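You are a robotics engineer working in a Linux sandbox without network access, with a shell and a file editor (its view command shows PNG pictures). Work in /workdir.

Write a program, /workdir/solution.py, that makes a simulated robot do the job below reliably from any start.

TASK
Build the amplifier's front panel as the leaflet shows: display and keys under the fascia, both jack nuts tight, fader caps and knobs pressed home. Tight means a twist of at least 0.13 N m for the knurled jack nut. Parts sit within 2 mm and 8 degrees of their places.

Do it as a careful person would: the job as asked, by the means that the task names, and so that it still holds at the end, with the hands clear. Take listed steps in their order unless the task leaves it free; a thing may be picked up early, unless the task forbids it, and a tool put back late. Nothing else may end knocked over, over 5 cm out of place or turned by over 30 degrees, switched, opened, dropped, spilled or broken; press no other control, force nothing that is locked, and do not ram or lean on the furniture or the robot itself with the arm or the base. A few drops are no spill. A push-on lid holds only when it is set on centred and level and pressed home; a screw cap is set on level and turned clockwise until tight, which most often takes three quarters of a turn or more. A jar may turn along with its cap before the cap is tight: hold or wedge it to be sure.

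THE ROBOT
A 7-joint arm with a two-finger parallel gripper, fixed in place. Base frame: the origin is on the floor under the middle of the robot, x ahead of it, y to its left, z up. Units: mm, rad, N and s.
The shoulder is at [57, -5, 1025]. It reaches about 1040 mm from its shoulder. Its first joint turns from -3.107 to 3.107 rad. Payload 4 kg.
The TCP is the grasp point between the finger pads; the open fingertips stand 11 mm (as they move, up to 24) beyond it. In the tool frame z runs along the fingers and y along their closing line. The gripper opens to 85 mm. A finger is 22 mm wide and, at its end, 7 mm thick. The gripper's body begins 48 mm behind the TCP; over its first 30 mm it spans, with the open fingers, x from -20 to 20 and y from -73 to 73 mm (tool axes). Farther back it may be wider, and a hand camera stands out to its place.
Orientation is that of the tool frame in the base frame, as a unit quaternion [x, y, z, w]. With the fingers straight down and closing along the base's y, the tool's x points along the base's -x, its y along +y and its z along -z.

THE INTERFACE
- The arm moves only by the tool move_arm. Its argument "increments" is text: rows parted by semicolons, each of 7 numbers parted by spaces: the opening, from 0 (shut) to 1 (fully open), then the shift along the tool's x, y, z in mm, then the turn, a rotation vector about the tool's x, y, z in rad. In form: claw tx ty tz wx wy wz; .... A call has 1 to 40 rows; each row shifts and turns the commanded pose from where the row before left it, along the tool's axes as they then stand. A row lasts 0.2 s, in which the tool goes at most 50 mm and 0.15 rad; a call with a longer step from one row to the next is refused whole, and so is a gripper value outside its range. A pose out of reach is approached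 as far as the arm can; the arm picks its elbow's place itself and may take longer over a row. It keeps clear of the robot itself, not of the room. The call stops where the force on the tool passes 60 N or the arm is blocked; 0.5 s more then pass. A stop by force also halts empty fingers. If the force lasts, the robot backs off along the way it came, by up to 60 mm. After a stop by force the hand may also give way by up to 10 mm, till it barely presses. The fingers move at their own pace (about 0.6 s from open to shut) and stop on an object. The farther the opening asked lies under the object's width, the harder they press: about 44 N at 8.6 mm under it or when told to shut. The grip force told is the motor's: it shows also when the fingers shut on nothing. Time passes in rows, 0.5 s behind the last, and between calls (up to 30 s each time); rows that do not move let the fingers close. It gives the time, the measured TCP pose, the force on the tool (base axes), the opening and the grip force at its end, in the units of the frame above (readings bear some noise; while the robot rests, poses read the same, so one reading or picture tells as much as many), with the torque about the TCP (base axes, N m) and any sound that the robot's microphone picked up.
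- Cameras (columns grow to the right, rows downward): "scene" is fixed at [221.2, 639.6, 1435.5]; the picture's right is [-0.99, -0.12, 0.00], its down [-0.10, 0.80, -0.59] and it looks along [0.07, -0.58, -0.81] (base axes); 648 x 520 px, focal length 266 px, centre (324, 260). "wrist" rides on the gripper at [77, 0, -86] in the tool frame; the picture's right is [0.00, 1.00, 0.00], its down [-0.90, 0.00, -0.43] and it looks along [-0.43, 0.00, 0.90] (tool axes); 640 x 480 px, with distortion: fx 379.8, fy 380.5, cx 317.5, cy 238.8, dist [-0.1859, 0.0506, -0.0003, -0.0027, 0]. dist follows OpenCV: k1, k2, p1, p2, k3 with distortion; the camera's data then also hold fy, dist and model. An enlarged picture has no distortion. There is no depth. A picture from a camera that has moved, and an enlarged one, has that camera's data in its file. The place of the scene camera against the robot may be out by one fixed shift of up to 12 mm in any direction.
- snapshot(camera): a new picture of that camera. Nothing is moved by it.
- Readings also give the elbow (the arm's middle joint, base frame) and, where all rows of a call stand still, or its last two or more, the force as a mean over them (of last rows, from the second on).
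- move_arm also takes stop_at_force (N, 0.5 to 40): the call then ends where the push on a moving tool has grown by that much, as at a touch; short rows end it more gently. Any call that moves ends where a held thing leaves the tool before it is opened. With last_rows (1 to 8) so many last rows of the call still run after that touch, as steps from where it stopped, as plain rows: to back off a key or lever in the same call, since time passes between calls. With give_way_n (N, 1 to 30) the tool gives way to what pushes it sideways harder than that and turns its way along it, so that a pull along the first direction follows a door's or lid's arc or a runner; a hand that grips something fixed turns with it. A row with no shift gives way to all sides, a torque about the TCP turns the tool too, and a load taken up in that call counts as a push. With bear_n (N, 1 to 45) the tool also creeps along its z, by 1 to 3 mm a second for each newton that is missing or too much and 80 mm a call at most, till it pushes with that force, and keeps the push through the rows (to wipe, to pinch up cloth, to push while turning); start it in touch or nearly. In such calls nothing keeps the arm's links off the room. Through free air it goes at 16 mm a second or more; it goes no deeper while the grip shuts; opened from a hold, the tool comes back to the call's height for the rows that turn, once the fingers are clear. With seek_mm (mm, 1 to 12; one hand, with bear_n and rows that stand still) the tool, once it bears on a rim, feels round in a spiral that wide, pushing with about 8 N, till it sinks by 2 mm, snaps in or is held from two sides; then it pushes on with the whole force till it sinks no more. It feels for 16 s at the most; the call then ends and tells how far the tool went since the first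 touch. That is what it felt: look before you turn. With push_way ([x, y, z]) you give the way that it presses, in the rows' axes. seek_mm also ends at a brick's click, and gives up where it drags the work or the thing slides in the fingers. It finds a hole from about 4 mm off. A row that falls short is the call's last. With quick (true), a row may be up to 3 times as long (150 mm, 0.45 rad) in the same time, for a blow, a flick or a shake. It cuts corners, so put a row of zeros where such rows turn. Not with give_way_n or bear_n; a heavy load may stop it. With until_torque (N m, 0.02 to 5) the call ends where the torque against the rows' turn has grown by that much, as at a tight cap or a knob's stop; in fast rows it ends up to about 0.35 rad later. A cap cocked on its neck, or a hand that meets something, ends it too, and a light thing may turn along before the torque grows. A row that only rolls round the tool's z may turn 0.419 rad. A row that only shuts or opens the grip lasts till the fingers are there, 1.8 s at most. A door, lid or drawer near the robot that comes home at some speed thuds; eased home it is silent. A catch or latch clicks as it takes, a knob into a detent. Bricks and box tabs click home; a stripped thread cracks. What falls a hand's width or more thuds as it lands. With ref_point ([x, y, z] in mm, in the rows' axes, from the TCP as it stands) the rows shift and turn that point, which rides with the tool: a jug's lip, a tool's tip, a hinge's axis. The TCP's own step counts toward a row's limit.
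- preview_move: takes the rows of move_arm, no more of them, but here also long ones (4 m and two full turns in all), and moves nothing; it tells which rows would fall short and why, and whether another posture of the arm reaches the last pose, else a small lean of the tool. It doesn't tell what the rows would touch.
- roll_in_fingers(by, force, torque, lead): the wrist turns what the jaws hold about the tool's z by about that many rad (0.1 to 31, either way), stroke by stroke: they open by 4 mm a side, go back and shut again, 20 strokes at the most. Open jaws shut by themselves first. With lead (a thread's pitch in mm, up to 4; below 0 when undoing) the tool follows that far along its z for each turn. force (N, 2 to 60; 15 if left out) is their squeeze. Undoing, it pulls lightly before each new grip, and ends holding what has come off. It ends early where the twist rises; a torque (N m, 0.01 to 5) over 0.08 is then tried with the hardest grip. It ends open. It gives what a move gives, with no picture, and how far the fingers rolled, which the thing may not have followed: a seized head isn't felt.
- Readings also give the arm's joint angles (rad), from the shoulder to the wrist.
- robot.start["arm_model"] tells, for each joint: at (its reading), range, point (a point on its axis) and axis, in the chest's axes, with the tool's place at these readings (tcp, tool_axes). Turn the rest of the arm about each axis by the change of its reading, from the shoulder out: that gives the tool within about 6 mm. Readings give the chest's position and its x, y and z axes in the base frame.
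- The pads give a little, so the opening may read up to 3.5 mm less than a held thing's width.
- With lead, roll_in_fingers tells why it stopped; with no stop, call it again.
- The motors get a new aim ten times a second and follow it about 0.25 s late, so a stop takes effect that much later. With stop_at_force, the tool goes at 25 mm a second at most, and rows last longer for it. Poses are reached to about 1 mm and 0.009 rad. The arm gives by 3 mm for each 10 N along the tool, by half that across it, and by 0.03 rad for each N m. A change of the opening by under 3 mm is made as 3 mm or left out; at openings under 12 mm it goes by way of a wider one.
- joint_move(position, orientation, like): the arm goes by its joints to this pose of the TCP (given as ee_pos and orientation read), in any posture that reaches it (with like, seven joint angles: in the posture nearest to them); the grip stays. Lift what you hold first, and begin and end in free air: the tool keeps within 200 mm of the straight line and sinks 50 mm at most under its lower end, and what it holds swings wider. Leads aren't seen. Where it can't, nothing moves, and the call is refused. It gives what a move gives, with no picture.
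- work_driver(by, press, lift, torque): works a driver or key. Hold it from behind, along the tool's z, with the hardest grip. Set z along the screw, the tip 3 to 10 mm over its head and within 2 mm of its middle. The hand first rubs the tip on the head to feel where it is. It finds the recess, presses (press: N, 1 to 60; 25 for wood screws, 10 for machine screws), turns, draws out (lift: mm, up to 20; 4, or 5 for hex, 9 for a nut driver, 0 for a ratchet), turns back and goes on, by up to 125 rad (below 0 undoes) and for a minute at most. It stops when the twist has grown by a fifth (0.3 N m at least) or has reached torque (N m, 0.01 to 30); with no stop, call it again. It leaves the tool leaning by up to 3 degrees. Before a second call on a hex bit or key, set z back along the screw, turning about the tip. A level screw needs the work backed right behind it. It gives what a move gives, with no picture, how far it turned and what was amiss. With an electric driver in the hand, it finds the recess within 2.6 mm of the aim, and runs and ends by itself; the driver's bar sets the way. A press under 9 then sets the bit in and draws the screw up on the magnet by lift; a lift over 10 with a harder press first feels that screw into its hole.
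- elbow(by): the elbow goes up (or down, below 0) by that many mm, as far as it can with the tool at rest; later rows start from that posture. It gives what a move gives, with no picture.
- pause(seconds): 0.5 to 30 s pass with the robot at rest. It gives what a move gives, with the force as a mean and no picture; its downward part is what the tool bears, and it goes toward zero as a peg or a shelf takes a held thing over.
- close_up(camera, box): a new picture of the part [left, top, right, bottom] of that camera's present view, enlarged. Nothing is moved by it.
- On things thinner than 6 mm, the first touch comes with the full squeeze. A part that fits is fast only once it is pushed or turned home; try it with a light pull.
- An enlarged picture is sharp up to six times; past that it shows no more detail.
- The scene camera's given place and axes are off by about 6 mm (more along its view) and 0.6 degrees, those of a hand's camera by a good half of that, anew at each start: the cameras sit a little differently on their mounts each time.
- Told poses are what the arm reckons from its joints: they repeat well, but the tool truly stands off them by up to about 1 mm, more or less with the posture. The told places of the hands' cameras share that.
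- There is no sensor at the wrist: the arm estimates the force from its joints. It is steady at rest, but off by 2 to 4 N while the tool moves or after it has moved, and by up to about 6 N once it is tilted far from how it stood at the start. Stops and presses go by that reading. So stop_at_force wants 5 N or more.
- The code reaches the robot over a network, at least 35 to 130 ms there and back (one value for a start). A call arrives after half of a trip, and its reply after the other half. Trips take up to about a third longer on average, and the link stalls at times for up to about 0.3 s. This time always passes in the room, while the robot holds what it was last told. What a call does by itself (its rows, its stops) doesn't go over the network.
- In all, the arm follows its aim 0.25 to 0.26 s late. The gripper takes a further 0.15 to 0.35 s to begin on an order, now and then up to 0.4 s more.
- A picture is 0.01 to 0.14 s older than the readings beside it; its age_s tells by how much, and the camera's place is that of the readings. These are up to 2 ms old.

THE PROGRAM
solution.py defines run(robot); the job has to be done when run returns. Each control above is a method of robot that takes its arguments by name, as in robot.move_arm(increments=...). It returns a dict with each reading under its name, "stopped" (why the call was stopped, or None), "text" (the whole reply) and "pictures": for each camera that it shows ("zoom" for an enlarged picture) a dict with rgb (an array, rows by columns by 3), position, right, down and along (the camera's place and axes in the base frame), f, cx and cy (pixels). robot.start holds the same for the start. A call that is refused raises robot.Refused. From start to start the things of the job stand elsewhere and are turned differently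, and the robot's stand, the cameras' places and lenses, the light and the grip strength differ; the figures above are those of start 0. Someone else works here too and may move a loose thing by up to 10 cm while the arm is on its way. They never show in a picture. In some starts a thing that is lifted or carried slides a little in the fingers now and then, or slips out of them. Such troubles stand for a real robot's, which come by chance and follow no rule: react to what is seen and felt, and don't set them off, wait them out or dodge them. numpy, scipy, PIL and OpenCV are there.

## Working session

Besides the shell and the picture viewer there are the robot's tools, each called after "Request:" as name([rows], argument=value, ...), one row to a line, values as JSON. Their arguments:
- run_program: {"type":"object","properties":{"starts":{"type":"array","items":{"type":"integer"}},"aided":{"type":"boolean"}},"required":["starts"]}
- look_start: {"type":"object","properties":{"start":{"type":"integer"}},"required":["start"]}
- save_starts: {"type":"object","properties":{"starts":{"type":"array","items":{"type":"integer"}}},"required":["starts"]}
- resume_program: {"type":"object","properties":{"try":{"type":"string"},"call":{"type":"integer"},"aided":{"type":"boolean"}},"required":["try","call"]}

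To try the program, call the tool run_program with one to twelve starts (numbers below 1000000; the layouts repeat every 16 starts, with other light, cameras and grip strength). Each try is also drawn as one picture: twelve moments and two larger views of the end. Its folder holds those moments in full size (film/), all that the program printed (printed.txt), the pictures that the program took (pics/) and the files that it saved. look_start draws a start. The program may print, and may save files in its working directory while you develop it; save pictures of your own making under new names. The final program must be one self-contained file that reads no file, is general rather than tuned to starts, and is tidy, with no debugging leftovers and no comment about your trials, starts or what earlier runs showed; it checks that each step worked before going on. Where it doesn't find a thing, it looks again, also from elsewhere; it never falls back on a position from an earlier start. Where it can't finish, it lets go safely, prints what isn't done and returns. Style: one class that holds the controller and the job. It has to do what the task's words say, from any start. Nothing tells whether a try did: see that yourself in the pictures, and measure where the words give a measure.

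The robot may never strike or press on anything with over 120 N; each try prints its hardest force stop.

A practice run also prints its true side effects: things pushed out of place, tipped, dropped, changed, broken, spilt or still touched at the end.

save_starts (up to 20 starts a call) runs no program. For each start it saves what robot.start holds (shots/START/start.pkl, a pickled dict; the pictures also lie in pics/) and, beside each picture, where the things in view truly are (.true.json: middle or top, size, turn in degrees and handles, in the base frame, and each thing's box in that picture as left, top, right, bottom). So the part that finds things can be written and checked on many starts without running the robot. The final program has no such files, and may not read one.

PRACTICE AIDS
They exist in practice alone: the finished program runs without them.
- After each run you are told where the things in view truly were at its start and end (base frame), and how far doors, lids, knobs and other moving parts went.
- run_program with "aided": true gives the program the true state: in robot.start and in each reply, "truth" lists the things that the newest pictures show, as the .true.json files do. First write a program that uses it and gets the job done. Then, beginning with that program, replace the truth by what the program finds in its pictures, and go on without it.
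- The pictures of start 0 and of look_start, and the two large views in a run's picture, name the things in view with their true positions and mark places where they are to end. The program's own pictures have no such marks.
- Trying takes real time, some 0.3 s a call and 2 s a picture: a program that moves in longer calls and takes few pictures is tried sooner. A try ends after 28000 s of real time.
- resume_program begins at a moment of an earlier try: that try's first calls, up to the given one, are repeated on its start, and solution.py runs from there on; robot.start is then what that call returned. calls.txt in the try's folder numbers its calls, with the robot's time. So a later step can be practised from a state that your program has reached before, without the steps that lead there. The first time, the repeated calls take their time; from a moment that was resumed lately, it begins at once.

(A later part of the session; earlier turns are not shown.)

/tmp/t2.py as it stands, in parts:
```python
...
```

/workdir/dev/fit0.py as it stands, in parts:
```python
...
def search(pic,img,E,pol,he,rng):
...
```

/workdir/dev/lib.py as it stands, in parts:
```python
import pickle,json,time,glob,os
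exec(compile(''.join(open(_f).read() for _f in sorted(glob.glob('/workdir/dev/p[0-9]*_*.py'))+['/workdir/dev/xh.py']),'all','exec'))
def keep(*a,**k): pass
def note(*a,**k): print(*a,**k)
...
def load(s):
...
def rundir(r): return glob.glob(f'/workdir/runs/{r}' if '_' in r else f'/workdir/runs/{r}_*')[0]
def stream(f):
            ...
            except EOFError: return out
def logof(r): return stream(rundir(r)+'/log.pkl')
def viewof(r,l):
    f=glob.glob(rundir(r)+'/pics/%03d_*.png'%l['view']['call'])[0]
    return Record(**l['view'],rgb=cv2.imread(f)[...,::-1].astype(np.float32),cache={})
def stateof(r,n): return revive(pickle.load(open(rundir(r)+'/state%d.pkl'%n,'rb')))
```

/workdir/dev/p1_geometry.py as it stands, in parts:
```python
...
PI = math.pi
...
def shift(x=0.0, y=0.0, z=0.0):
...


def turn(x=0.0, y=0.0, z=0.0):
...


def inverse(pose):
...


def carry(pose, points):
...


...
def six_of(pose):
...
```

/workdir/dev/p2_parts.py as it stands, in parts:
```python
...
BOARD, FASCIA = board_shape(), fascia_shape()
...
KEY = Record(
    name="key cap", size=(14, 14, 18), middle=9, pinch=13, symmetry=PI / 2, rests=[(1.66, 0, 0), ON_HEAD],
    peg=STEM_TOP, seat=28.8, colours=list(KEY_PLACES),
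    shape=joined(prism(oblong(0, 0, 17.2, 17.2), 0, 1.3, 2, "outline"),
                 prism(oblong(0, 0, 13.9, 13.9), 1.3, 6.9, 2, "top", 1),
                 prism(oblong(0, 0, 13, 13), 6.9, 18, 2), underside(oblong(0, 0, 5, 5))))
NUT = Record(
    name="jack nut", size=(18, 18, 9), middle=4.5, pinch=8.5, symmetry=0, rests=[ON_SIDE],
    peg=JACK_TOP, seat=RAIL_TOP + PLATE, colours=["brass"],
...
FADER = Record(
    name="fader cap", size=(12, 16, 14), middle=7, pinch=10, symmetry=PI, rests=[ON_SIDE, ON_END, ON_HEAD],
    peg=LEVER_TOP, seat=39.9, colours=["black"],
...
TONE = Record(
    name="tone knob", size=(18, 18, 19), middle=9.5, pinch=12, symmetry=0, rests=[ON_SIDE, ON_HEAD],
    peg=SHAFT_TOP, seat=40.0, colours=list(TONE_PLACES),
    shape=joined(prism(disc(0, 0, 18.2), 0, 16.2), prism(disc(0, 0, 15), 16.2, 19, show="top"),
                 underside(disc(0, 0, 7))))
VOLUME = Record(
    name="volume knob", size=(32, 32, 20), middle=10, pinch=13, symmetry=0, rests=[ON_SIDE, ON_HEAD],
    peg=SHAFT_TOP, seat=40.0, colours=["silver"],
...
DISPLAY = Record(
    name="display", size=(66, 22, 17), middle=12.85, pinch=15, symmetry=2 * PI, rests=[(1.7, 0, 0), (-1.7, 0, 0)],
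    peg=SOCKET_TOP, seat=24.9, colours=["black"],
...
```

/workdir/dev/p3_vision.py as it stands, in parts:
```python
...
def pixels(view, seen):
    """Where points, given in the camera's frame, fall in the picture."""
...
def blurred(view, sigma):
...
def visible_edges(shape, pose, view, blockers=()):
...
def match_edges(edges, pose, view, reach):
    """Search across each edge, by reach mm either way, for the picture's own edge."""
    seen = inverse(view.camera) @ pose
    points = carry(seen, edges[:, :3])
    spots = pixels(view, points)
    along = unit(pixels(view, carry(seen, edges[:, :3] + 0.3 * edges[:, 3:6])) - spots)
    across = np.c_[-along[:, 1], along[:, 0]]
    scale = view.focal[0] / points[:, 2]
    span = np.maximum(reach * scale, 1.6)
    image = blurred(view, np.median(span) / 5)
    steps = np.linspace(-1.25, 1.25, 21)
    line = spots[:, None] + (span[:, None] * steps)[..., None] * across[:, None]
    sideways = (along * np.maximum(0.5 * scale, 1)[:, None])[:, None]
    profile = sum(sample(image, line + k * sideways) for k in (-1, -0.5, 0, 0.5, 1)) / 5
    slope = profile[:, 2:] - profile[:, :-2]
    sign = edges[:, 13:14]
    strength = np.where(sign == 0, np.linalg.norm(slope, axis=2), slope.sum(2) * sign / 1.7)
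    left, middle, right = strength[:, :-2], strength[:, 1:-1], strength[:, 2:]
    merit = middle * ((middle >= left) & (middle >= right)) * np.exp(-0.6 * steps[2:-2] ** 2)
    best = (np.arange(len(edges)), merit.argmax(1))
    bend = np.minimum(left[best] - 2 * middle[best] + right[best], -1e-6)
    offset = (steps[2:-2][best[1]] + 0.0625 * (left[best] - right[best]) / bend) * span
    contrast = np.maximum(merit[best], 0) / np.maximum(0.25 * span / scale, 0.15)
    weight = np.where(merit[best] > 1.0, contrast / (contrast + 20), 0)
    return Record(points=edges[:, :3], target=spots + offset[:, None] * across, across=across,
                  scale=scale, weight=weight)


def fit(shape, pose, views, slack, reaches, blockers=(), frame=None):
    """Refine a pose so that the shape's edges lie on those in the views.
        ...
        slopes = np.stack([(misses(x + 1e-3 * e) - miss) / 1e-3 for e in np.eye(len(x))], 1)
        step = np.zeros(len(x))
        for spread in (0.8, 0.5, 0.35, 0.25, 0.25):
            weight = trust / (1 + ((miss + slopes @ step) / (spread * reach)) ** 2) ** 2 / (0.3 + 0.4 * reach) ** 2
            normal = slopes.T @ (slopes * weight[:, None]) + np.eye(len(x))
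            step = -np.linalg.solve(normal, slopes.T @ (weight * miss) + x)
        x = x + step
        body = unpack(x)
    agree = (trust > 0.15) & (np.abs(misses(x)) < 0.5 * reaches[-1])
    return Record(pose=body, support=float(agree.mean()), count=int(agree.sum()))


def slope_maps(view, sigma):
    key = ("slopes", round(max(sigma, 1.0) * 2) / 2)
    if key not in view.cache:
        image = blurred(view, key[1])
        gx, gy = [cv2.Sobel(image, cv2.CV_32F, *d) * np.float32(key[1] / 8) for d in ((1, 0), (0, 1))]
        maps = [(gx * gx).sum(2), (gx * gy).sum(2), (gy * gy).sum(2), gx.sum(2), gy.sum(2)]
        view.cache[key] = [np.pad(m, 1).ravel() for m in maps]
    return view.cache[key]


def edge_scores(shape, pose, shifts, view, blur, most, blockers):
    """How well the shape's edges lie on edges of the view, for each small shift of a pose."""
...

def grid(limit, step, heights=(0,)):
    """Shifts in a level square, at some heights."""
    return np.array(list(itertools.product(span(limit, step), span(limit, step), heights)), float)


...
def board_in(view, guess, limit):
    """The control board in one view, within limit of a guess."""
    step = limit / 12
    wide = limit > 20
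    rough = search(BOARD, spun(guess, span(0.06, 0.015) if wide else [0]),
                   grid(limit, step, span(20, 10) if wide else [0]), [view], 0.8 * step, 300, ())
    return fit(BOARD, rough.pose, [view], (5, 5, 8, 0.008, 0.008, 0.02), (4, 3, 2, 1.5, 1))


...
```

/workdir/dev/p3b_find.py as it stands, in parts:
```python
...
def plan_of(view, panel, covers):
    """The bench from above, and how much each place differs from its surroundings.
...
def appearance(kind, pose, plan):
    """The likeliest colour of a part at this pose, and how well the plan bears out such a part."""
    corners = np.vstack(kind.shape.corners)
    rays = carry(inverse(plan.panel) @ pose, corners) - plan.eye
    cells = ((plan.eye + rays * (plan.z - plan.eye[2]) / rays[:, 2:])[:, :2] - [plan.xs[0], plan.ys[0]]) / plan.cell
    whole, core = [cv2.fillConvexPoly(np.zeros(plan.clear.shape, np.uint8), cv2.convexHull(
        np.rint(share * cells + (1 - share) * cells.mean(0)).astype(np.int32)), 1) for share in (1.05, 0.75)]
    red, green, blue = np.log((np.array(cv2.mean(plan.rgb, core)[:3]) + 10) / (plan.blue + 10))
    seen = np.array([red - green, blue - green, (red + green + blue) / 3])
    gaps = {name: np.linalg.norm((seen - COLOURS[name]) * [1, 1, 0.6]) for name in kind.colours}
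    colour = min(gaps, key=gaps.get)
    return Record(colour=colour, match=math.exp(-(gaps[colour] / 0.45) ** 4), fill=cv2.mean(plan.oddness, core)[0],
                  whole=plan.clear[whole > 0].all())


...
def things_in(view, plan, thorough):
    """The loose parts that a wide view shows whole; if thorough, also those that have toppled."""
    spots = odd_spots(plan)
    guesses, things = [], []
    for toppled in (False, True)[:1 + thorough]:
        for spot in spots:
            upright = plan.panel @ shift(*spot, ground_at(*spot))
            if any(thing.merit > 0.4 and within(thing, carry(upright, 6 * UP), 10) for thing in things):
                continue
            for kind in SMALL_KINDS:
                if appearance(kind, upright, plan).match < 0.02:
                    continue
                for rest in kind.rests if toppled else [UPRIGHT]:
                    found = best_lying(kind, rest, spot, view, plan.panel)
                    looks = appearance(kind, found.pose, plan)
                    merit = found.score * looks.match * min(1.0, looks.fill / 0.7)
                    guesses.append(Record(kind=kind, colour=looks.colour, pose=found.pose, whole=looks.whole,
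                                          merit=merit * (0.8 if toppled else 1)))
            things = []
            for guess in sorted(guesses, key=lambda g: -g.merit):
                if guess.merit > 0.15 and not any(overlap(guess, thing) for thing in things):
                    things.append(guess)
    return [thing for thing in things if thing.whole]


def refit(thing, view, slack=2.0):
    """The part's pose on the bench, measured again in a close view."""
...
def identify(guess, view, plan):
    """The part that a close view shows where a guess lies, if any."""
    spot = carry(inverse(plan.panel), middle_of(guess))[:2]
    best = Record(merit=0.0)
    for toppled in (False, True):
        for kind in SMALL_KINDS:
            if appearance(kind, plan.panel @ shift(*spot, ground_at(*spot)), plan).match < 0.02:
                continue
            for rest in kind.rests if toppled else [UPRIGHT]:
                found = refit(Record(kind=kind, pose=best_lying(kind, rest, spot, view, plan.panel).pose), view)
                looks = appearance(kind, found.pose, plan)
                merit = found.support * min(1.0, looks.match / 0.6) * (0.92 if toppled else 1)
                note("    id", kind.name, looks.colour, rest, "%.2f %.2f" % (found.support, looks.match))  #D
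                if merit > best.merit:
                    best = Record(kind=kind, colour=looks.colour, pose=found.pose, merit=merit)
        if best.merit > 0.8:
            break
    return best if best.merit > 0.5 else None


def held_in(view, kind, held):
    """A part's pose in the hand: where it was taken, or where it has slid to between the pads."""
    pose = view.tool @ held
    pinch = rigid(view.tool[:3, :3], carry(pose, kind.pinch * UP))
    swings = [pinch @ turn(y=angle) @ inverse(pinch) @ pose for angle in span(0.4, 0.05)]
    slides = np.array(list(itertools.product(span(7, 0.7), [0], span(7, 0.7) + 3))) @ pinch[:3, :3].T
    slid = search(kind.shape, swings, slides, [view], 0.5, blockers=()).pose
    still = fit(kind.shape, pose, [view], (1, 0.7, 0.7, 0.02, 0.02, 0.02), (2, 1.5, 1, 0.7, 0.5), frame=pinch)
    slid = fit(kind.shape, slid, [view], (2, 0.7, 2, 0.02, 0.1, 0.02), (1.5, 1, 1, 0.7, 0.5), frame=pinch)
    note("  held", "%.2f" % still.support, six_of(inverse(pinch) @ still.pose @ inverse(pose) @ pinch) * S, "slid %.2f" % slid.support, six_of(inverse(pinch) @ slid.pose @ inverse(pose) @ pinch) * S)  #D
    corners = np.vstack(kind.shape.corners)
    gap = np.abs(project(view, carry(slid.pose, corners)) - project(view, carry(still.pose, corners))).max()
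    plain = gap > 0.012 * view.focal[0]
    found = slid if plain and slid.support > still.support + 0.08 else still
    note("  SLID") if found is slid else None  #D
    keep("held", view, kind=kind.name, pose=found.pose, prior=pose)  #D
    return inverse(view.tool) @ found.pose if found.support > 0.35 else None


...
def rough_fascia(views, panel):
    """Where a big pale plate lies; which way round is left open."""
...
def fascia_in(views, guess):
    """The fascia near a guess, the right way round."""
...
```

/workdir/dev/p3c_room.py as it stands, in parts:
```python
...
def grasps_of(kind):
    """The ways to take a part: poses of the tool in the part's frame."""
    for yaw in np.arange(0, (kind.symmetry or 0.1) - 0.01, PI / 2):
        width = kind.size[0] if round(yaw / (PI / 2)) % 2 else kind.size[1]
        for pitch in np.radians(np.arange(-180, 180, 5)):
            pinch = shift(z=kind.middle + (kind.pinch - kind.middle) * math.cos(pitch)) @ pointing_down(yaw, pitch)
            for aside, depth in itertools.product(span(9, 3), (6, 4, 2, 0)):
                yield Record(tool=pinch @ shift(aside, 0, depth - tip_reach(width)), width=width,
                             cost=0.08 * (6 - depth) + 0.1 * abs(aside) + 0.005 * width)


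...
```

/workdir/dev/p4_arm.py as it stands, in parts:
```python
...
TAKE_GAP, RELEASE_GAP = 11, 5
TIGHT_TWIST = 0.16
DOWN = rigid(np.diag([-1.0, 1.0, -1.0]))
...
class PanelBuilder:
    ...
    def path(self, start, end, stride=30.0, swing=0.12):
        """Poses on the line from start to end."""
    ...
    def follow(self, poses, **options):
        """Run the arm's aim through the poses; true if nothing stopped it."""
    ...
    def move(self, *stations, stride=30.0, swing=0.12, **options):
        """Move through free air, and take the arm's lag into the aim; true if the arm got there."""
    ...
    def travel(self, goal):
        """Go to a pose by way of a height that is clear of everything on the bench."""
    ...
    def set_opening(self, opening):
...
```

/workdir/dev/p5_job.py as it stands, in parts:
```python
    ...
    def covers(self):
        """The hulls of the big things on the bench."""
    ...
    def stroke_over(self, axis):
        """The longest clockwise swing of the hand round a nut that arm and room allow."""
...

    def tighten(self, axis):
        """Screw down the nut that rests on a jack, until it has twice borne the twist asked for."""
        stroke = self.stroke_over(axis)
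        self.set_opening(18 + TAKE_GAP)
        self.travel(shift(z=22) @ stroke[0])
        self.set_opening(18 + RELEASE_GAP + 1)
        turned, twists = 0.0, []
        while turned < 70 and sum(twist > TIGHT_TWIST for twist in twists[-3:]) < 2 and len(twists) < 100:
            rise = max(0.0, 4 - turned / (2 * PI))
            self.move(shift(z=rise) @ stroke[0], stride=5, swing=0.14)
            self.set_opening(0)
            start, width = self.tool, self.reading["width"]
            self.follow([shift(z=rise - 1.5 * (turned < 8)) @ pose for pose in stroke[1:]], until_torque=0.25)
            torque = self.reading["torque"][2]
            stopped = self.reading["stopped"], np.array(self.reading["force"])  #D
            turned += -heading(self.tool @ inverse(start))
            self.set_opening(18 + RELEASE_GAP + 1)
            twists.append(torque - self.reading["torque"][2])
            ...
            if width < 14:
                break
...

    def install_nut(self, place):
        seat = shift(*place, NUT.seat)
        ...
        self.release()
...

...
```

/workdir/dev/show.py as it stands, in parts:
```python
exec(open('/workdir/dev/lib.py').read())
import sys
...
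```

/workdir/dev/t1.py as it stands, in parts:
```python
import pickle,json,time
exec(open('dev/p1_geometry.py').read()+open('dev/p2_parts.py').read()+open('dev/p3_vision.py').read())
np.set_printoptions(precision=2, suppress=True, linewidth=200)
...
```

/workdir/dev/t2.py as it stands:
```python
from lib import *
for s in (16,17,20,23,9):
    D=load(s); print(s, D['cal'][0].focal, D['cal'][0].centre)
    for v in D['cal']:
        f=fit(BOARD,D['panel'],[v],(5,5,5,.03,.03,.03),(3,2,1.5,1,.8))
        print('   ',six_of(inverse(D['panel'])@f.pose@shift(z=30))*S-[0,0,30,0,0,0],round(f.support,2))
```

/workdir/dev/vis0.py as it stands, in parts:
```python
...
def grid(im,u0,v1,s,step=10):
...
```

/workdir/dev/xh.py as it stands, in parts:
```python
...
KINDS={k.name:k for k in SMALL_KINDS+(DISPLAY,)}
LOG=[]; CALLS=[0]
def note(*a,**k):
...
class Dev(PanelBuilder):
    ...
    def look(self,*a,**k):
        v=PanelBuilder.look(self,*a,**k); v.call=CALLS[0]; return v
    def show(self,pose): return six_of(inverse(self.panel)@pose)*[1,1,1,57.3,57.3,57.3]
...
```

Request:
resume_program(try="014_start25", call=135, aided=true)

```text
start 25: the program ran to its end; ended at 355 s after 85 calls; force stops 1, the hardest at 60 N; side effects: none; picture: runs/015_start25/film.png
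truly, at the start (base frame, mm): fascia plate middle [622.0, 138.0, 766.0], turned -47.0 degrees; display module middle [403.0, 172.0, 753.0], turned 29.0 degrees; key cap middle [518.0, 466.0, 758.0], turned -52.0 degrees; key cap middle [553.0, 430.0, 758.0], turned -47.0 degrees; key cap middle [606.0, 395.0, 758.0], turned 82.0 degrees; key cap middle [506.0, 419.0, 758.0], turned -163.0 degrees; key cap middle [551.0, 378.0, 758.0], turned 50.0 degrees; knurled jack nut middle [421.0, 343.0, 753.0], turned -171.0 degrees; knurled jack nut middle [468.0, 316.0, 753.0], turned -47.0 degrees; fader cap middle [480.0, 177.0, 756.0], turned 132.0 degrees; fader cap middle [511.0, 143.0, 756.0], turned -74.0 degrees; fader cap middle [554.0, 94.0, 756.0], turned -21.0 degrees; fader cap middle [591.0, 33.0, 756.0], turned -51.0 degrees; fader cap middle [629.0, -7.0, 756.0], turned -47.0 degrees; tone knob middle [831.0, 26.0, 758.0], turned -47.0 degrees; tone knob middle [861.0, -35.0, 758.0], turned -47.0 degrees
truly, at the end (base frame, mm): fascia plate middle [622.0, 138.0, 766.0], turned -47.0 degrees; display module middle [682.0, 296.0, 783.0], turned -47.0 degrees; key cap middle [518.0, 467.0, 758.0], turned -52.0 degrees; key cap middle [644.0, 272.0, 787.0], turned 43.0 degrees; key cap middle [607.0, 396.0, 758.0], turned 82.0 degrees; key cap middle [506.0, 419.0, 758.0], turned -163.0 degrees; key cap middle [551.0, 378.0, 758.0], turned 50.0 degrees; knurled jack nut middle [421.0, 343.0, 753.0], turned -171.0 degrees; knurled jack nut middle [468.0, 316.0, 753.0], turned -47.0 degrees; fader cap middle [480.0, 177.0, 756.0], turned 132.0 degrees; fader cap middle [511.0, 143.0, 756.0], turned -74.0 degrees; fader cap middle [554.0, 94.0, 756.0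], turned -21.0 degrees; fader cap middle [591.0, 33.0, 756.0], turned -51.0 degrees; fader cap middle [629.0, -7.0, 756.0], turned -47.0 degrees; tone knob middle [831.0, 26.0, 758.0], turned -47.0 degrees; tone knob middle [861.0, -35.0, 758.0], turned -47.0 degrees
Stopped: the key cap would not go on. Not done: green key, yellow key, white key, red key, fascia, nut 1, nut 2, fader cap 1, fader cap 2, fader cap 3, fader cap 4, fader cap 5, blue tone knob, green tone knob, red tone knob, volume knob.
```

```bash
cd /workdir; ls runs/015_start25 runs/015_start25/pics | head -30 | tr '\n' ' '; python dev/show.py 015; head -30 runs/015_start25/notes.txt
```

```text
runs/015_start25: calls.txt film film.png log.pkl notes.txt pics printed.txt solution.py state2.pkl truth.pkl  runs/015_start25/pics: 161_zoom.json 161_zoom.png 163_wrist.json 163_wrist.png 164_zoom.json 164_zoom.png 167_zoom.json 167_zoom.png 169_wrist.json 169_wrist.png 171_zoom.json 171_zoom.png 173_zoom.json 173_zoom.png 175_wrist.json 175_wrist.png 176_zoom.json 0:wide@137 1:close@138 2:take@140 3:wide@142 4:close@143 5:take@145 6:wide@147 7:close@148 8:wide@150 9:close@151 10:survey@153 11:survey@155 12:survey@157 13:survey@159 14:survey@161 15:survey@163 16:wide@165 17:close@166 18:wide@168 19:close@169 20:take@171 21:wide@173 22:close@174 23:take@176 24:wide@178 25:close@179 26:take@181 27:wide@185 28:close@186 29:wide@188 30:close@189 31:survey@191 32:survey@193 33:survey@195 34:survey@197 35:survey@199 36:survey@201 37:wide@203 38:close@204 39:wide@206 40:close@207 41:take@209 42:wide@211 43:close@212 44:take@214 45:wide@216 46:close@217 47:take@219
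== 2 green key call 135 log 0 t 193.8 cpu 1
    id key cap green (0, 0, 0) 0.62 0.73
    id jack nut brass (0, 0, 0) 0.61 0.01
    id fader cap black (0, 0, 0) 0.55 0.17
    id tone knob green (0, 0, 0) 0.45 0.98
    id volume knob silver (0, 0, 0) 0.37 0.60
    id key cap white (1.66, 0, 0) 0.53 0.43
    id key cap green (3.141592653589793, 0, 0) 0.41 0.59
    id jack nut brass (1.5707963267948966, 0, 0) 0.26 0.08
    id fader cap black (1.5707963267948966, 0, 0) 0.54 0.83
    id fader cap black (0, 1.5707963267948966, 0) 0.57 0.27
    id fader cap black (3.141592653589793, 0, 0) 0.56 0.31
    id tone knob green (1.5707963267948966, 0, 0) 0.57 0.98
    id tone knob green (3.141592653589793, 0, 0) 0.53 0.99
    id volume knob silver (1.5707963267948966, 0, 0) 0.52 0.64
    id volume knob silver (3.141592653589793, 0, 0) 0.32 0.51
  plan 0.54 14 lean 0.00 0.00 roll 2.18 -1.21 tip [0. 0. 9.] to [-56.  -22.   28.8]
  take 0.30 [-0.84 -0.15 -0.01]
    id key cap green (0, 0, 0) 0.53 0.94
    id fader cap black (0, 0, 0) 0.45 0.17
    id tone knob green (0, 0, 0) 0.49 0.98
    id volume knob silver (0, 0, 0) 0.41 0.60
    id key cap green (1.66, 0, 0) 0.49 0.98
    id key cap green (3.141592653589793, 0, 0) 0.44 0.63
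    id fader cap black (1.5707963267948966, 0, 0) 0.48 0.12
    id fader cap black (0, 1.5707963267948966, 0) 0.57 0.81
    id fader cap black (3.141592653589793, 0, 0) 0.72 0.41
    id tone knob green (1.5707963267948966, 0, 0) 0.53 0.97
    id tone knob green (3.141592653589793, 0, 0) 0.43 0.99
    id volume knob silver (1.5707963267948966, 0, 0) 0.41 0.53
```

```bash
cd /workdir; ls runs/015_start25/pics/*.png | xargs -n1 basename | tr '\n' ' '; sed -n '134,140p' runs/015_start25/calls.txt; tail -2 runs/015_start25/calls.txt; du -sh runs/015_start25/pics
```

```text
161_zoom.png 163_wrist.png 164_zoom.png 167_zoom.png 169_wrist.png 171_zoom.png 173_zoom.png 175_wrist.png 176_zoom.png 179_wrist.png 180_zoom.png 182_wrist.png 184_wrist.png 186_wrist.png 189_wrist.png 191_wrist.png 193_wrist.png 196_wrist.png 197_zoom.png 199_wrist.png 200_zoom.png 202_zoom.png 205_wrist.png 206_zoom.png 208_zoom.png 210_wrist.png 211_zoom.png 213_zoom.png 218_wrist.png 219_zoom.png 221_wrist.png 222_zoom.png 224_wrist.png 227_wrist.png 229_wrist.png 231_wrist.png 233_wrist.png 235_wrist.png 238_wrist.png 239_zoom.png 241_wrist.png 242_zoom.png 244_zoom.png 246_wrist.png 247_zoom.png 250_zoom.png 252_wrist.png 253_zoom.png 255_zoom.png 134 193.7 s move_arm
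135 193.8 s close_up
136 196.0 s move_arm
137 196.0 s snapshot
138 196.6 s close_up
139 201.8 s move_arm
140 201.9 s close_up
219 349.5 s close_up
220 354.9 s move_arm
17M	runs/015_start25/pics
```

```bash
cd /workdir; python - <<'E'
p='/workdir/dev/xh.py'; s=open(p).read()
s=s.replace("v.call=CALLS[0]; return v","v.call=CALLS[0]; PICS[0]+=1; v.n=PICS[0]; open('npics','w').write(str(v.n)); return v").replace("CALLS=[0]","CALLS=[0]; PICS=[0]")
open(p,'w').write(s)
p='/workdir/dev/lib.py'; s=open(p).read()
s=s.replace("""def logof(r): return stream(rundir(r)+'/log.pkl')""","""def logof(r):
    L=stream(rundir(r)+'/log.pkl')
    for i,l in enumerate(L): l['view'].setdefault('n',i+1)
    return L""")
s=s.replace("""f=glob.glob(rundir(r)+'/pics/%03d_*.png'%l['view']['call'])[0]""","""F=sorted(glob.glob(rundir(r)+'/pics/*.png'),key=lambda f:int(os.path.basename(f).split('_')[0]))
    f=F[l['view']['n']-1-int(open(rundir(r)+'/npics').read())]""")
open(p,'w').write(s)
E
echo -n 48 > runs/015_start25/npics; python dev/show.py 015 0 1 2 4 25 26
```

```text
(no output)
```

View /tmp/a.png

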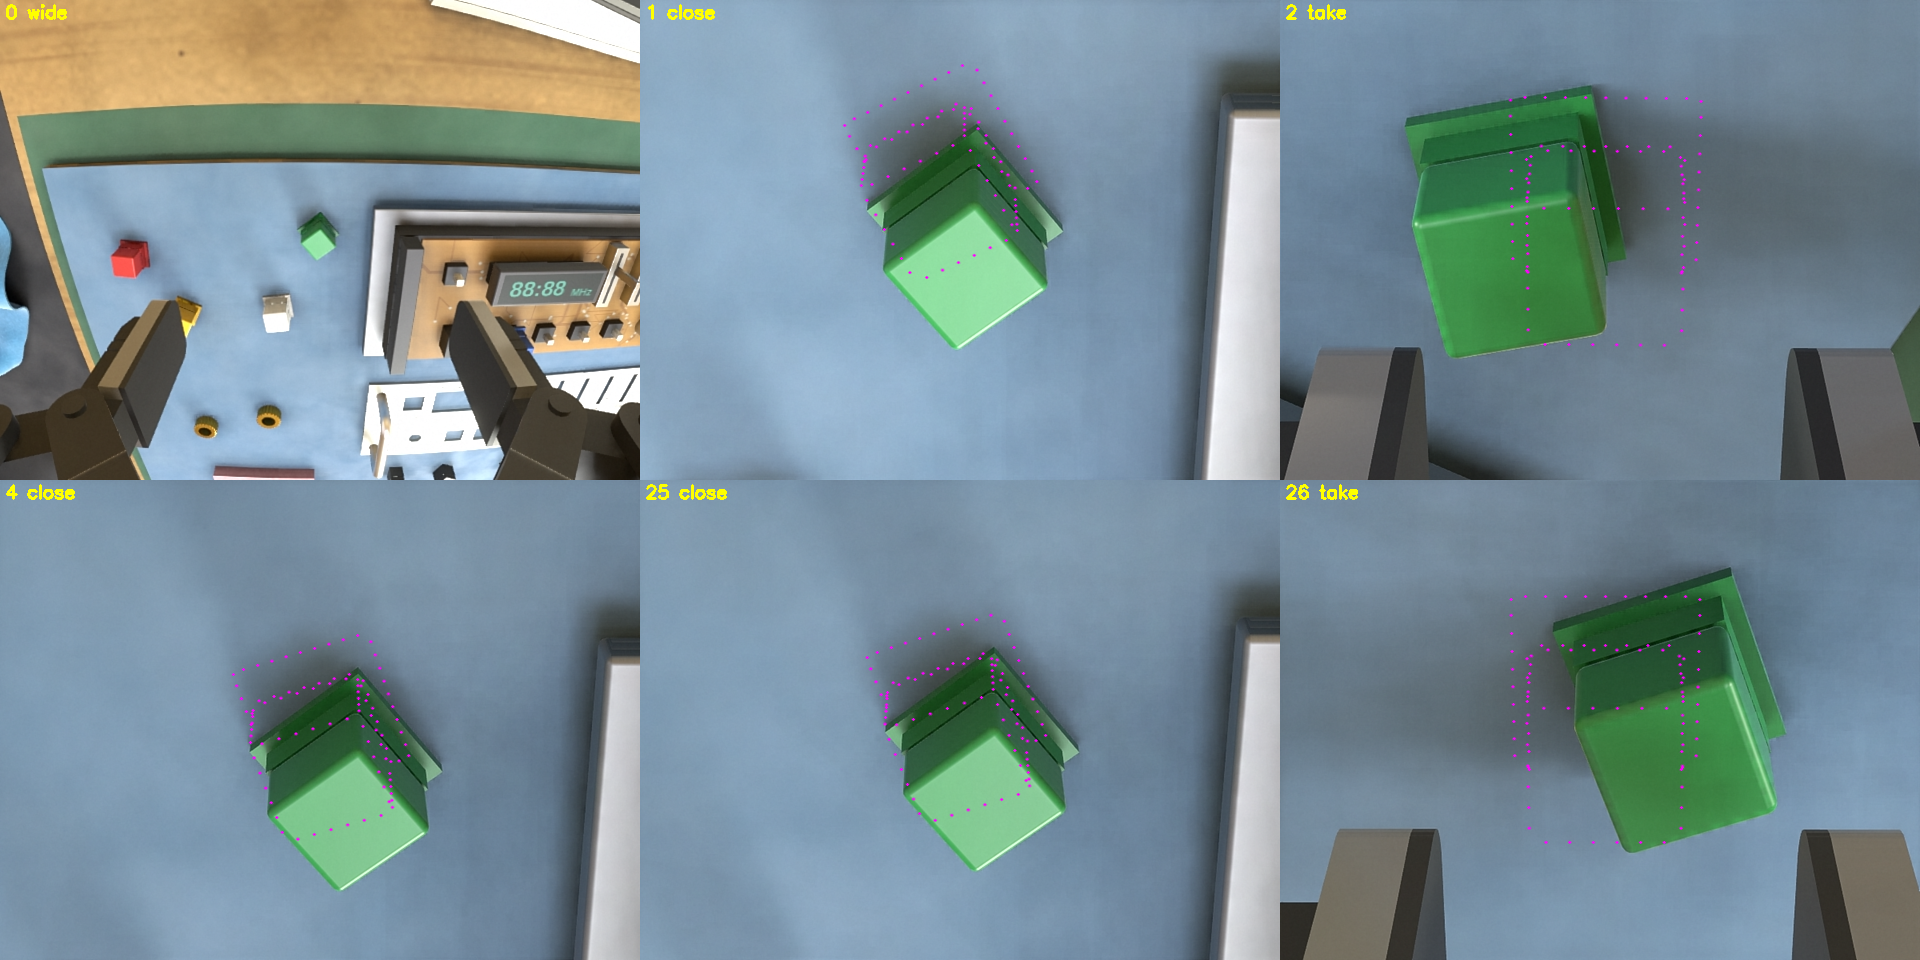

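```bash
cd /workdir; cat > /tmp/t4.py <<'E'
exec(open('/workdir/dev/lib.py').read())
r='015'; L=logof(r); b=stateof(r,2); v=viewof(r,L[1]); w=viewof(r,L[0])
plan=plan_of(w,b.panel,b.covers())
print([ (t.kind.name,t.colour,b.show(t.pose),t.merit) for t in things_in(w,plan,False)])
T=shift(606.5,395.5,b.panel[2,3])@turn(z=math.radians(82))
f=refit(Record(kind=KEY,pose=T),v); print(b.show(f.pose),f.support,b.show(L[1]['pose']))
for name,P in (('true',f.pose),('bad',L[1]['pose'])):
    for blur,most in ((1.2,60),(1.2,400),(.6,160)):
        print(name,blur,most,[edge_scores(KEY.shape,P,np.zeros((1,3)),vv,blur,most,bl) for vv in (v,w) for bl in (None,())])
print(len(KEY.shape.edges))
for yaw in np.arange(5)*PI/10:
    s=search(KEY.shape,[b.panel@shift(-198,36)@turn(z=yaw)],grid(10,2),[v],1.2,60); print(s.score,b.show(s.pose))
E
timeout 100 python /tmp/t4.py
```

```text
[('tone knob', 'red', array([-309.37,   20.55,    0.  ,    0.  ,    0.  ,    0.  ]), 0.4687050650995958), ('tone knob', 'green', array([-198.15,   35.37,    0.  ,    0.  ,    0.  ,    0.  ]), 0.3997258819772257), ('key cap', 'white', array([-222.7 ,  -15.72,    0.  ,    0.  ,    0.  ,    6.07]), 0.35787646498254855), ('key cap', 'white', array([-224.22,  -30.18,    0.  ,    0.  ,    0.  ,    3.04]), 0.20772440498954933)]
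[-197.67   35.03    0.01   -0.03   -0.12  128.44] 0.8241758241758241 [-200.53   43.44    0.      0.01   -0.     27.7 ]
true 1.2 60 [array([0.32], dtype=float32), array([0.37], dtype=float32), array([0.29], dtype=float32), array([0.36], dtype=float32)]
true 1.2 400 [array([0.31], dtype=float32), array([0.4], dtype=float32), array([0.3], dtype=float32), array([0.38], dtype=float32)]
true 0.6 160 [array([0.36], dtype=float32), array([0.47], dtype=float32), array([0.31], dtype=float32), array([0.4], dtype=float32)]
bad 1.2 60 [array([0.37], dtype=float32), array([0.32], dtype=float32), array([0.35], dtype=float32), array([0.28], dtype=float32)]
bad 1.2 400 [array([0.36], dtype=float32), array([0.34], dtype=float32), array([0.31], dtype=float32), array([0.31], dtype=float32)]
bad 0.6 160 [array([0.28], dtype=float32), array([0.27], dtype=float32), array([0.25], dtype=float32), array([0.24], dtype=float32)]
188
0.25300729274749756 [-202.44   42.95    0.      0.      0.      0.  ]
0.3727341592311859 [-200.98   41.58    0.      0.      0.     18.  ]
0.36036553978919983 [-201.06   44.4     0.      0.      0.     36.  ]
0.3020060360431671 [-198.08   38.83    0.      0.      0.     54.  ]
0.20011496543884277 [-198.23   44.48    0.      0.      0.     72.01]
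```

```bash
cd /workdir; cp -r dev/p3_vision.py dev/old_p3.txt; python - <<'E'
p='dev/p3_vision.py'; s=open(p).read()
a=s.index('def slope_maps'); b=s.index('def grid(')
s=s[:a]+'''def edge_maps(view, radius):
    """For each of 12 directions, how sharp an edge of that direction lies within radius pixels."""
    key = ("edges", round(radius))
    if "edges" not in view.cache:
        gx, gy = [cv2.Sobel(blurred(view, 1.0), cv2.CV_32F, *order) / 8 for order in ((1, 0), (0, 1))]
        cosine, sine = (gx * gx - gy * gy).sum(2), 2 * (gx * gy).sum(2)
        power = np.hypot(cosine, sine) + 1e-3
        view.cache["edges"] = [np.maximum(cosine * math.cos(angle) + sine * math.sin(angle), 0) ** 2
                               / (power * (power + SHARP)) for angle in np.arange(12) * PI / 6]
    if key not in view.cache:
        size = (2 * (key[1] // 2) + 1,) * 2
        reach = np.ones((2 * key[1] + 1,) * 2, np.uint8)
        view.cache[key] = np.array([np.pad(cv2.blur(cv2.dilate(m, reach), size), 1) for m in view.cache["edges"]])
    return view.cache[key]


def edge_scores(shape, pose, shifts, view, play, most):
    """How well the shape's edges lie on edges of the view, for each small shift of a pose."""
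    seen = inverse(view.camera) @ pose
    edges = visible_edges(shape, pose, view)
    edges = edges[::1 + len(edges) // most]
    points = carry(seen, edges[:, :3])
    probes = [np.zeros(3), *view.camera[:3, :3], edges[:, 3:6] @ seen[:3, :3].T]
    spots, *others = pixels(view, np.array([points + probe for probe in probes]))
    slopes = np.array(others) - spots
    column, row = [np.clip(spots[:, k] + 1.5 + shifts @ slopes[:3, :, k], 0, limit + 1).astype(np.int32)
                   for k, limit in enumerate(view.rgb.shape[1::-1])]
    direction = np.rint(np.arctan2(slopes[3, :, 0], -slopes[3, :, 1]) * 12 / PI).astype(int) % 12
    maps = edge_maps(view, max(1.0, play * view.focal[0] / max(seen[2, 3], 60)))
    return maps[direction, row, column].sum(1) / (len(edges) + 4)


def search(shape, poses, shifts, views, play, most=160):
    """The best of the poses, each tried with all the shifts; edges may miss by play mm."""
    scores = np.array([np.mean([edge_scores(shape, pose, shifts, view, play, most) for view in views], 0)
                       for pose in poses])
    best, offset = np.unravel_index(scores.argmax(), scores.shape)
    return Record(pose=shift(*shifts[offset]) @ poses[best], score=float(scores.max()))


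SHARP = 30
'''+s[b:]
s=s.replace('''    contrast = np.maximum(merit[best], 0) / np.maximum(0.25 * span / scale, 0.15)
    weight = np.where(merit[best] > 1.0, contrast / (contrast + 20), 0)
''','''    contrast = np.maximum(merit[best], 0) * 10 * math.hypot(max(np.median(span) / 5, 0.7), 1) / span
    weight = contrast / (contrast + 30)
''').replace("(trust > 0.15)","(trust > 0.3)").replace(", 300, ())",", 300)")
open(p,'w').write(s)
p='dev/p3b_find.py'; s=open(p).read()
s=s.replace(", 300, ())",", 300)").replace(", 0.5, blockers=())",", 0.5)")
open(p,'w').write(s)
p='dev/p2_parts.py'; s=open(p).read()
s=s.replace('1.3, 6.9, 2, "top", 1)','1.3, 6.9, 2, "top")')
open(p,'w').write(s)
E
sed -i 's/blur,most,bl) for vv in (v,w) for bl in (None,())/blur,most) for vv in (v,w)/' /tmp/t4.py
cat >> /tmp/t4.py <<'E'
print(refit(Record(kind=KEY,pose=L[1]['pose']),v).support)
t0=time.time(); t=identify(Record(kind=TONE,pose=b.panel@shift(-198,36)),v,plan); print(time.time()-t0)
E
timeout 100 python /tmp/t4.py;  timeout 350 python dev/t9.py 16 20 21 | cut -c1-200
```

```text
[('key cap', 'white', array([-222.68,  -16.66,    0.  ,    0.  ,    0.  ,    9.11]), 0.7761313378704798), ('key cap', 'red', array([-309.83,   20.06,    0.  ,    0.  ,    0.  ,   -3.04]), 0.7613619397963549), ('key cap', 'green', array([-197.41,   35.77,    0.  ,    0.  ,    0.  ,   39.04]), 0.6803853886301419), ('fader cap', 'black', array([-409.9 ,  -18.08,   -9.  ,    0.  ,    0.  ,  171.12]), 0.1787213913500843)]
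[-197.73   34.87    0.01    0.04   -0.05  128.38] 0.7912087912087912 [-200.53   43.44    0.      0.01   -0.     27.7 ]
true 1.2 60 [array([0.83], dtype=float32), array([0.72], dtype=float32)]
true 1.2 400 [array([0.87], dtype=float32), array([0.76], dtype=float32)]
true 0.6 160 [array([0.86], dtype=float32), array([0.68], dtype=float32)]
bad 1.2 60 [array([0.41], dtype=float32), array([0.49], dtype=float32)]
bad 1.2 400 [array([0.43], dtype=float32), array([0.53], dtype=float32)]
bad 0.6 160 [array([0.32], dtype=float32), array([0.44], dtype=float32)]
188
0.392326682806015 [-199.45   37.37    0.      0.      0.      0.  ]
0.5666657090187073 [-198.   36.    0.    0.    0.   18.]
0.8232719302177429 [-198.   36.    0.    0.    0.   36.]
0.6677480936050415 [-196.55   34.63    0.      0.      0.     54.  ]
0.4036593735218048 [-199.45   37.37    0.      0.      0.     72.01]
0.27956989247311825
    id key cap green (0, 0, 0) 0.79 0.99
    id jack nut brass (0, 0, 0) 0.22 0.05
    id fader cap black (0, 0, 0) 0.44 0.16
    id tone knob green (0, 0, 0) 0.43 0.98
    id volume knob silver (0, 0, 0) 0.18 0.65
    id key cap green (1.66, 0, 0) 0.33 0.98
    id key cap green (3.141592653589793, 0, 0) 0.48 0.99
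    id jack nut brass (1.5707963267948966, 0, 0) 0.38 0.01
    id fader cap black (1.5707963267948966, 0, 0) 0.42 0.12
    id fader cap black (0, 1.5707963267948966, 0) 0.52 0.18
    id fader cap black (3.141592653589793, 0, 0) 0.48 0.14
    id tone knob green (1.5707963267948966, 0, 0) 0.34 0.95
    id tone knob green (3.141592653589793, 0, 0) 0.44 0.99
    id volume knob silver (1.5707963267948966, 0, 0) 0.25 0.49
    id volume knob silver (3.141592653589793, 0, 0) 0.15 0.48
0.2824087142944336
16 19 0.4s . . . . **bra-jac:0.29(174)
16 10 0.3s . . . **whi-key:0.20(205)
16 21 0.6s . . . . . . **bla-fad:0.53(27) . **bla-fad:0.36(28) **bla-fad:0.31(20)
16 44 0.8s . . . . . . . **bla-fad:0.33(34)
16 20 0.6s . . . . . . . **bla-fad:0.18(87)
16 16 0.4s . . . . . **bla-fad:0.52(25) **bla-fad:0.29(19) **bla-fad:0.16(21)
20 16 0.3s **sil-vol:0.88(79) . **red-ton:0.74(82) .
20 9 0.3s **red-ton:0.87(81) . . **blu-ton:0.25(13)
20 23 0.6s . **red-ton:0.83(82) . . . . . **bla-fad:0.35(17)
20 33 0.5s **red-ton:0.87(82) . . . **blu-ton:0.54(14) **blu-key:0.53(1)
20 17 0.5s . . . . . . . **bla-fad:0.17(77)
20 14 0.4s . . . . . **blu-ton:0.28(16)
21 16 0.3s . . . .
21 11 0.3s . . .
21 11 0.4s . . . . . .
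21 35 0.6s . . . . . .
21 24 0.5s . . . . . . **bla-fad:0.64(22) **bla-fad:0.61(15) . **bla-fad:0.56(3) **bla-fad:0.30(98)
21 11 0.3s . . . . . **blu-ton:0.32(16)
```

```bash
cd /workdir; cat > dev/t16.py <<'E'
exec(open('/workdir/dev/lib.py').read())
rng=np.random.default_rng(1)
for s in (9,16,17,18,20,21,22,23):
    D=load(s); P=D['panel']; out=[]; t0=time.time()
    for v in D['cal']:
        G=shift(*rng.uniform(-12,12,2),rng.uniform(-8,8))@P@turn(z=rng.uniform(-.012,.012))
        f=board_in(v,G,18); out.append('%.2f/%.0f'%(f.support,np.linalg.norm((f.pose-P)[:3,3]))); v.cache={}
    v=D['views'][0]
    for k in range(3):
        G=shift(*rng.uniform(-40,40,2),rng.uniform(-12,12))@P@turn(z=rng.uniform(-.05,.05))
        f=board_in(v,board_in(v,G,54).pose,12); out.append('W%.2f/%.0f'%(f.support,np.linalg.norm((f.pose-P)[:3,3])))
    out.append('wrong %.2f'%max(fit(BOARD,P@shift(x,y),[v],(5,5,8,.008,.008,.02),(4,3,2,1.5,1)).support for x,y in((24,0),(-26,0),(30,0),(0,20))))
    f=fascia_in(D['views'],rough_fascia(D['views'],P))
    print(s,*out,'fas %.2f'%f.support,six_of(inverse(P)@f.pose)[[0,1,2,5]],'rev %.2f'%fit(FASCIA,f.pose@turn(z=PI),D['views'],(3,3,2,.01,.01,.02),(3,2,1.5,1)).support,'%.0fs'%(time.time()-t0))
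E
timeout 400 python dev/t16.py;  timeout 100 python /tmp/t2.py | cut -c1-150
```

```text
9 0.97/1 0.96/1 0.95/0 0.98/0 0.96/0 0.97/0 0.97/0 W0.94/1 W0.94/1 W0.95/1 wrong 0.43 fas 0.82 [  -0.12 -129.6     1.05    0.  ] rev 0.38 2s
16 0.94/0 0.93/0 0.92/0 0.96/0 0.95/0 0.96/0 0.96/0 W0.99/2 W0.28/25 W0.99/1 wrong 0.49 fas 0.70 [   0.68 -129.77    0.01    0.  ] rev 0.34 2s
17 0.95/1 0.95/0 0.95/0 0.97/0 0.96/0 0.95/0 0.99/0 W0.23/29 W0.90/1 W0.92/1 wrong 0.51 fas 0.88 [  -0.45 -129.54    0.31   -0.  ] rev 0.40 2s
18 0.93/0 0.90/0 0.86/1 0.94/0 0.94/0 0.97/0 0.94/0 W0.98/3 W0.97/3 W0.98/3 wrong 0.46 fas 0.66 [   0.78 -129.26    0.3     0.  ] rev 0.30 2s
20 0.97/0 0.96/0 0.93/0 0.98/0 0.95/0 0.99/1 0.97/0 W0.95/1 W0.94/1 W0.96/1 wrong 0.49 fas 0.80 [   0.11 -129.64   -0.08    0.  ] rev 0.37 2s
21 0.95/0 0.94/0 0.88/0 0.96/0 0.97/0 0.99/0 0.96/0 W0.96/2 W0.96/1 W0.96/1 wrong 0.52 fas 0.88 [   0.05 -129.73   -0.29    0.  ] rev 0.39 2s
22 0.96/0 0.94/0 0.89/0 0.96/0 0.96/0 0.97/1 0.95/0 W0.30/38 W0.97/1 W0.28/40 wrong 0.47 fas 0.93 [  -0.3  -129.67   -0.27   -0.  ] rev 0.42 2s
23 0.96/0 0.95/1 0.91/1 0.97/0 0.95/2 0.99/0 0.99/0 W0.30/25 W0.25/27 W0.95/1 wrong 0.53 fas 0.94 [  -0.06 -129.79    0.07   -0.  ] rev 0.44 2s
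display  held 0.80 [ 0.17 -0.36  0.    0.36 -1.8   6.77] slid 0.82 [ 0.26 -0.35  0.05  0.16 -6.41  6.84]
  held 0.39 [-0.69 -0.11  0.1   0.47 17.35  7.62] slid 0.81 [-2.69 -0.35  2.98  0.79 -5.82  7.  ]
key cap  held 0.92 [-0.98 -0.22 -0.25 -2.85 -2.87  1.73] slid 0.96 [-1.96 -0.17  1.19 -1.62 13.61  1.1 ]
  held 0.39 [0.36 0.18 0.11 0.67 0.77 0.46] slid 0.96 [-4.85 -0.16  4.02 -1.19 10.71  0.85]
  SLID
key cap  held 0.96 [ 0.11 -0.23 -0.03 -1.55  3.32  0.94] slid 0.96 [-0.21 -0.24  0.43 -1.83 16.62  1.71]
  held 0.63 [-0.94 -0.03 -0.24 -0.32 -2.92  1.16] slid 0.96 [-3.12 -0.24  3.3  -1.4  15.64  2.21]
key cap  held 0.96 [ 0.16 -0.23 -0.02 -4.06  2.84  1.93] slid 0.97 [ 0.1  -0.23  0.02 -4.14 12.5   2.11]
  held 0.77 [-0.89 -0.37 -0.24 -2.16 -2.98 -0.25] slid 0.97 [-2.82 -0.23  2.91 -3.48 10.52  2.44]
key cap  held 0.70 [-0.27  0.1  -0.09 -0.61 -0.16  2.36] slid 0.71 [-0.67  0.05  0.47 -0.94  8.22  2.34]
  held 0.54 [-0.85  0.04 -0.23 -0.62 -0.88  0.77] slid 0.73 [-3.58  0.06  3.34 -0.77  6.37  2.35]
key cap  held 0.92 [-0.68 -0.18 -0.2  -3.28  0.71  1.92] slid 0.94 [-1.15 -0.19  0.47 -3.96 14.94  2.98]
  held 0.44 [-1.21 -0.33 -0.34 -1.65 -0.78 -1.48] slid 0.94 [-4.09 -0.2   3.36 -3.62 19.22  3.61]
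jack nut  held 0.64 [-0.41 -0.17 -0.13  0.11 -0.58 -0.  ] slid 0.63 [ -0.77  -0.18   0.64   1.36 -67.18   0.07]
  held 0.50 [-0.92 -0.19 -0.33 -0.57 -1.68 -0.  ] slid 0.61 [ -3.61  -0.17   3.43   1.46 -64.48   0.4 ]
fader cap  held 0.79 [-0.33 -0.11 -0.09 -1.65  1.73 -0.06] slid 0.86 [-1.88 -0.14  2.24 -1.22 38.01  2.55]
  held 0.55 [-0.96  0.1  -0.29  0.28  2.83 -0.89] slid 0.87 [-4.73 -0.14  5.01 -1.   33.59  2.59]
fader cap  held 0.85 [-0.48 -0.23 -0.15 -2.38 -0.51  4.47] slid 0.87 [-0.67 -0.23  0.09 -1.92 -5.17  3.63]
  held 0.63 [-1.24 -0.31 -0.35 -0.06  1.7   1.17] slid 0.86 [-3.56 -0.24  2.93 -1.55 -4.8   4.46]
tone knob  held 0.67 [ 0.14 -0.24  0.05 -1.66 -1.09  0.02] slid 0.68 [ -0.76  -0.26   1.05  -0.86 -23.26   0.11]
  held 0.56 [-0.54  0.04 -0.16 -1.39  1.86 -0.01] slid 0.67 [ -3.66  -0.26   3.9   -0.43 -24.21   0.7 ]
volume knob  held 0.60 [ 0.22 -0.03  0.05 -0.69 -0.05 -0.11] slid 0.60 [-0.11 -0.11  0.52 -0.63 -1.97 -0.24]
  held 0.49 [-0.15 -0.2   0.01  1.2   1.66  0.22] slid 0.67 [-1.9  -0.15  2.33  1.49 18.54  0.42]
0.1144094467163086
  panel 0.88 142 [-0.22 -0.56  0.48  0.1  -0.2  -1.15]
  panel 0.88 171 [ 0.38 -0.13  0.79 -0.64 -0.43 -0.38]
  panel 0.79 112 [ 0.14  0.9   0.2  -0.16  0.12  0.02]
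  panel 0.62 48 [ 0.13  1.43  0.21 -0.33 -0.13  0.02]
  panel 0.84 248 [ 0.86 -0.64  0.6   0.12 -1.69 -2.17]
  panel 0.84 284 [ 0.56 -0.05  0.62  0.16  0.55 -1.18]
  panel 0.68 181 [ 0.73  0.73 -0.   -0.15 -0.86 -1.15]
  panel 0.71 209 [ 0.69  1.06  0.69 -0.27 -0.05 -0.62]
```

```bash
cd /workdir; python - <<'E'
p='dev/p3_vision.py'; s=open(p).read()
s=s.replace('''    step = limit / 12
    wide = limit > 20
''','''    wide = limit > 20
    step = 3 if wide else 1.5
''').replace("[view], 0.8 * step, 300)","[view], 0.6 * step, 300)").replace("SHARP = 30\n","").replace("power + SHARP","power + 30")
open(p,'w').write(s)
p='dev/p3b_find.py'; s=open(p).read()
a=s.index("    corners = np.vstack(kind.shape.corners)\n    gap ="); b=s.index('    note("  SLID")')
s=s[:a]+"    found = slid if slid.support > still.support + 0.1 else still\n"+s[b:]
s=s.replace("thing.merit > 0.4 and within","thing.merit > 0.6 and within").replace("guess.merit > 0.15 and","guess.merit > 0.25 and").replace("if best.merit > 0.8:","if best.merit > 0.7:")
open(p,'w').write(s)

p='dev/p2_parts.py'; s=open(p).read()
for a,b in (("middle=9, pinch=13","middle=9, pinch=12.5"),("pinch=8.5","pinch=4.5"),("middle=7, pinch=10","middle=7, pinch=8.5"),("middle=9.5, pinch=12","middle=9.5, pinch=10.5"),("middle=10, pinch=13","middle=10, pinch=11"),("pinch=15","pinch=11")):
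    assert a in s; s=s.replace(a,b)
open(p,'w').write(s)
p='dev/p3c_room.py'; s=open(p).read()
s=s.replace("(6, 4, 2, 0)","(4, 2, 0)").replace("0.08 * (6 - depth)","0.02 * (4 - depth) ** 2")
open(p,'w').write(s)

p='dev/p5_job.py'; s=open(p).read()
a=s.index("    def tighten("); b=s.index("    def install_nut(")
s=s[:a]+'''    def turn_nut(self, poses, stepwise):
        """Grip the nut, turn it through the poses and let go; gives the twist that it bore at the end."""
        self.move(poses[0], stride=5, swing=0.14)
        self.set_opening(0)
        if self.reading["width"] < 14:
            return None
        slack = self.reading["torque"][2]
        for part in [[pose] for pose in poses[1:]] if stepwise else [poses[1:]]:
            self.follow(part)
            torque = self.reading["torque"][2]
            note(" %.2f" % (torque - slack), end="")  #D
            if torque - slack > TIGHT_TWIST + 0.06:
                break
        note(" w", self.reading["width"], self.reading["finger_force"], self.reading["force"], end="")  #D
        self.set_opening(NUT_OPENING)
        note("  twist %.2f" % (torque - self.reading["torque"][2]))  #D
        return torque - self.reading["torque"][2]

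    def tighten(self, axis):
        """Screw down the nut that rests on a jack; true once it has twice borne the twist asked for."""
        stroke = self.stroke_over(axis)
        self.set_opening(18 + TAKE_GAP)
        self.travel(shift(z=22) @ stroke[0])
        self.set_opening(NUT_OPENING)
        twists = [0.0]
        for turns in np.arange(0, 12, (len(stroke) - 1) * 0.12 / (2 * PI)):
            rise = max(0.0, 4 - turns)
            poses = [shift(z=rise) @ stroke[0]] + [shift(z=rise - 1.5 * (turns < 1.3)) @ pose for pose in stroke[1:]]
            twists.append(self.turn_nut(poses, max(twists[-2:]) > 0.08))
            if twists[-1] is None or min(twists[-1], max(twists[-4:-1])) > TIGHT_TWIST:
                break
        self.set_opening(NUT_OPENING)
        self.move(shift(z=35) @ self.aim, stride=10)
        return (twists[-1] or 0) > TIGHT_TWIST

'''+s[b:]
open(p,'w').write(s)
p='dev/p4_arm.py'; s=open(p).read()
s=s.replace("TIGHT_TWIST = 0.16","NUT_OPENING, TIGHT_TWIST = 24, 0.16")
open(p,'w').write(s)
E
timeout 400 python dev/t16.py | cut -d' ' -f9-14; sed -i 's/^b,D=bench(21)/raise SystemExit\nb,D=bench(21)/' /tmp/t.py; timeout 200 python /tmp/t.py; sh dev/mk.sh xd
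```

```text
W0.95/1 W0.95/1 W0.95/1 wrong 0.43 fas
W0.98/2 W0.97/2 W0.98/2 wrong 0.49 fas
W0.92/1 W0.89/1 W0.93/1 wrong 0.51 fas
W0.98/3 W0.98/3 W0.97/3 wrong 0.46 fas
W0.95/1 W0.95/1 W0.96/1 wrong 0.49 fas
W0.96/1 W0.96/1 W0.96/1 wrong 0.52 fas
W0.98/1 W0.98/1 W0.29/24 wrong 0.47 fas
W0.95/1 W0.96/1 W0.94/1 wrong 0.53 fas
  no plan
  plan 0.47 66 lean 0.05 0.04 roll 0.34 0.05 tip [-0.   -2.57  8.37] to [  93.33 -159.5     0.7 ]
3.704312562942505 [  93.33 -159.5     0.7    41.41  -11.1   -28.61]
  plan 3.42 66 lean 0.83 0.09 roll 0.05 0.22 tip [ 0.    0.   11.01] to [-74.   22.   28.4]
  plan 2.43 66 lean 0.39 0.26 roll 0.25 0.23 tip [-0.   -8.18  6.8 ] to [-74.   22.   28.4]
  no plan
  plan 3.80 66 lean 0.26 1.18 roll -0.01 -0.19 tip [ 0.    0.   14.64] to [ 283.28 -200.45   12.86]
3.8602049350738525 [ 283.28 -200.45   12.86   52.36   90.69   90.77]
  no plan
  plan 1.96 66 lean 0.26 0.57 roll -0.21 1.03 tip [-0.   -1.93 11.85] to [ -20.67 -153.5     0.7 ]
3.346989870071411 [ -20.67 -153.5     0.7    14.67  -54.74 -141.13]
  plan 3.96 66 lean 0.83 0.09 roll -2.76 0.13 tip [ 0.    0.   11.01] to [-74.   22.   28.4]
```

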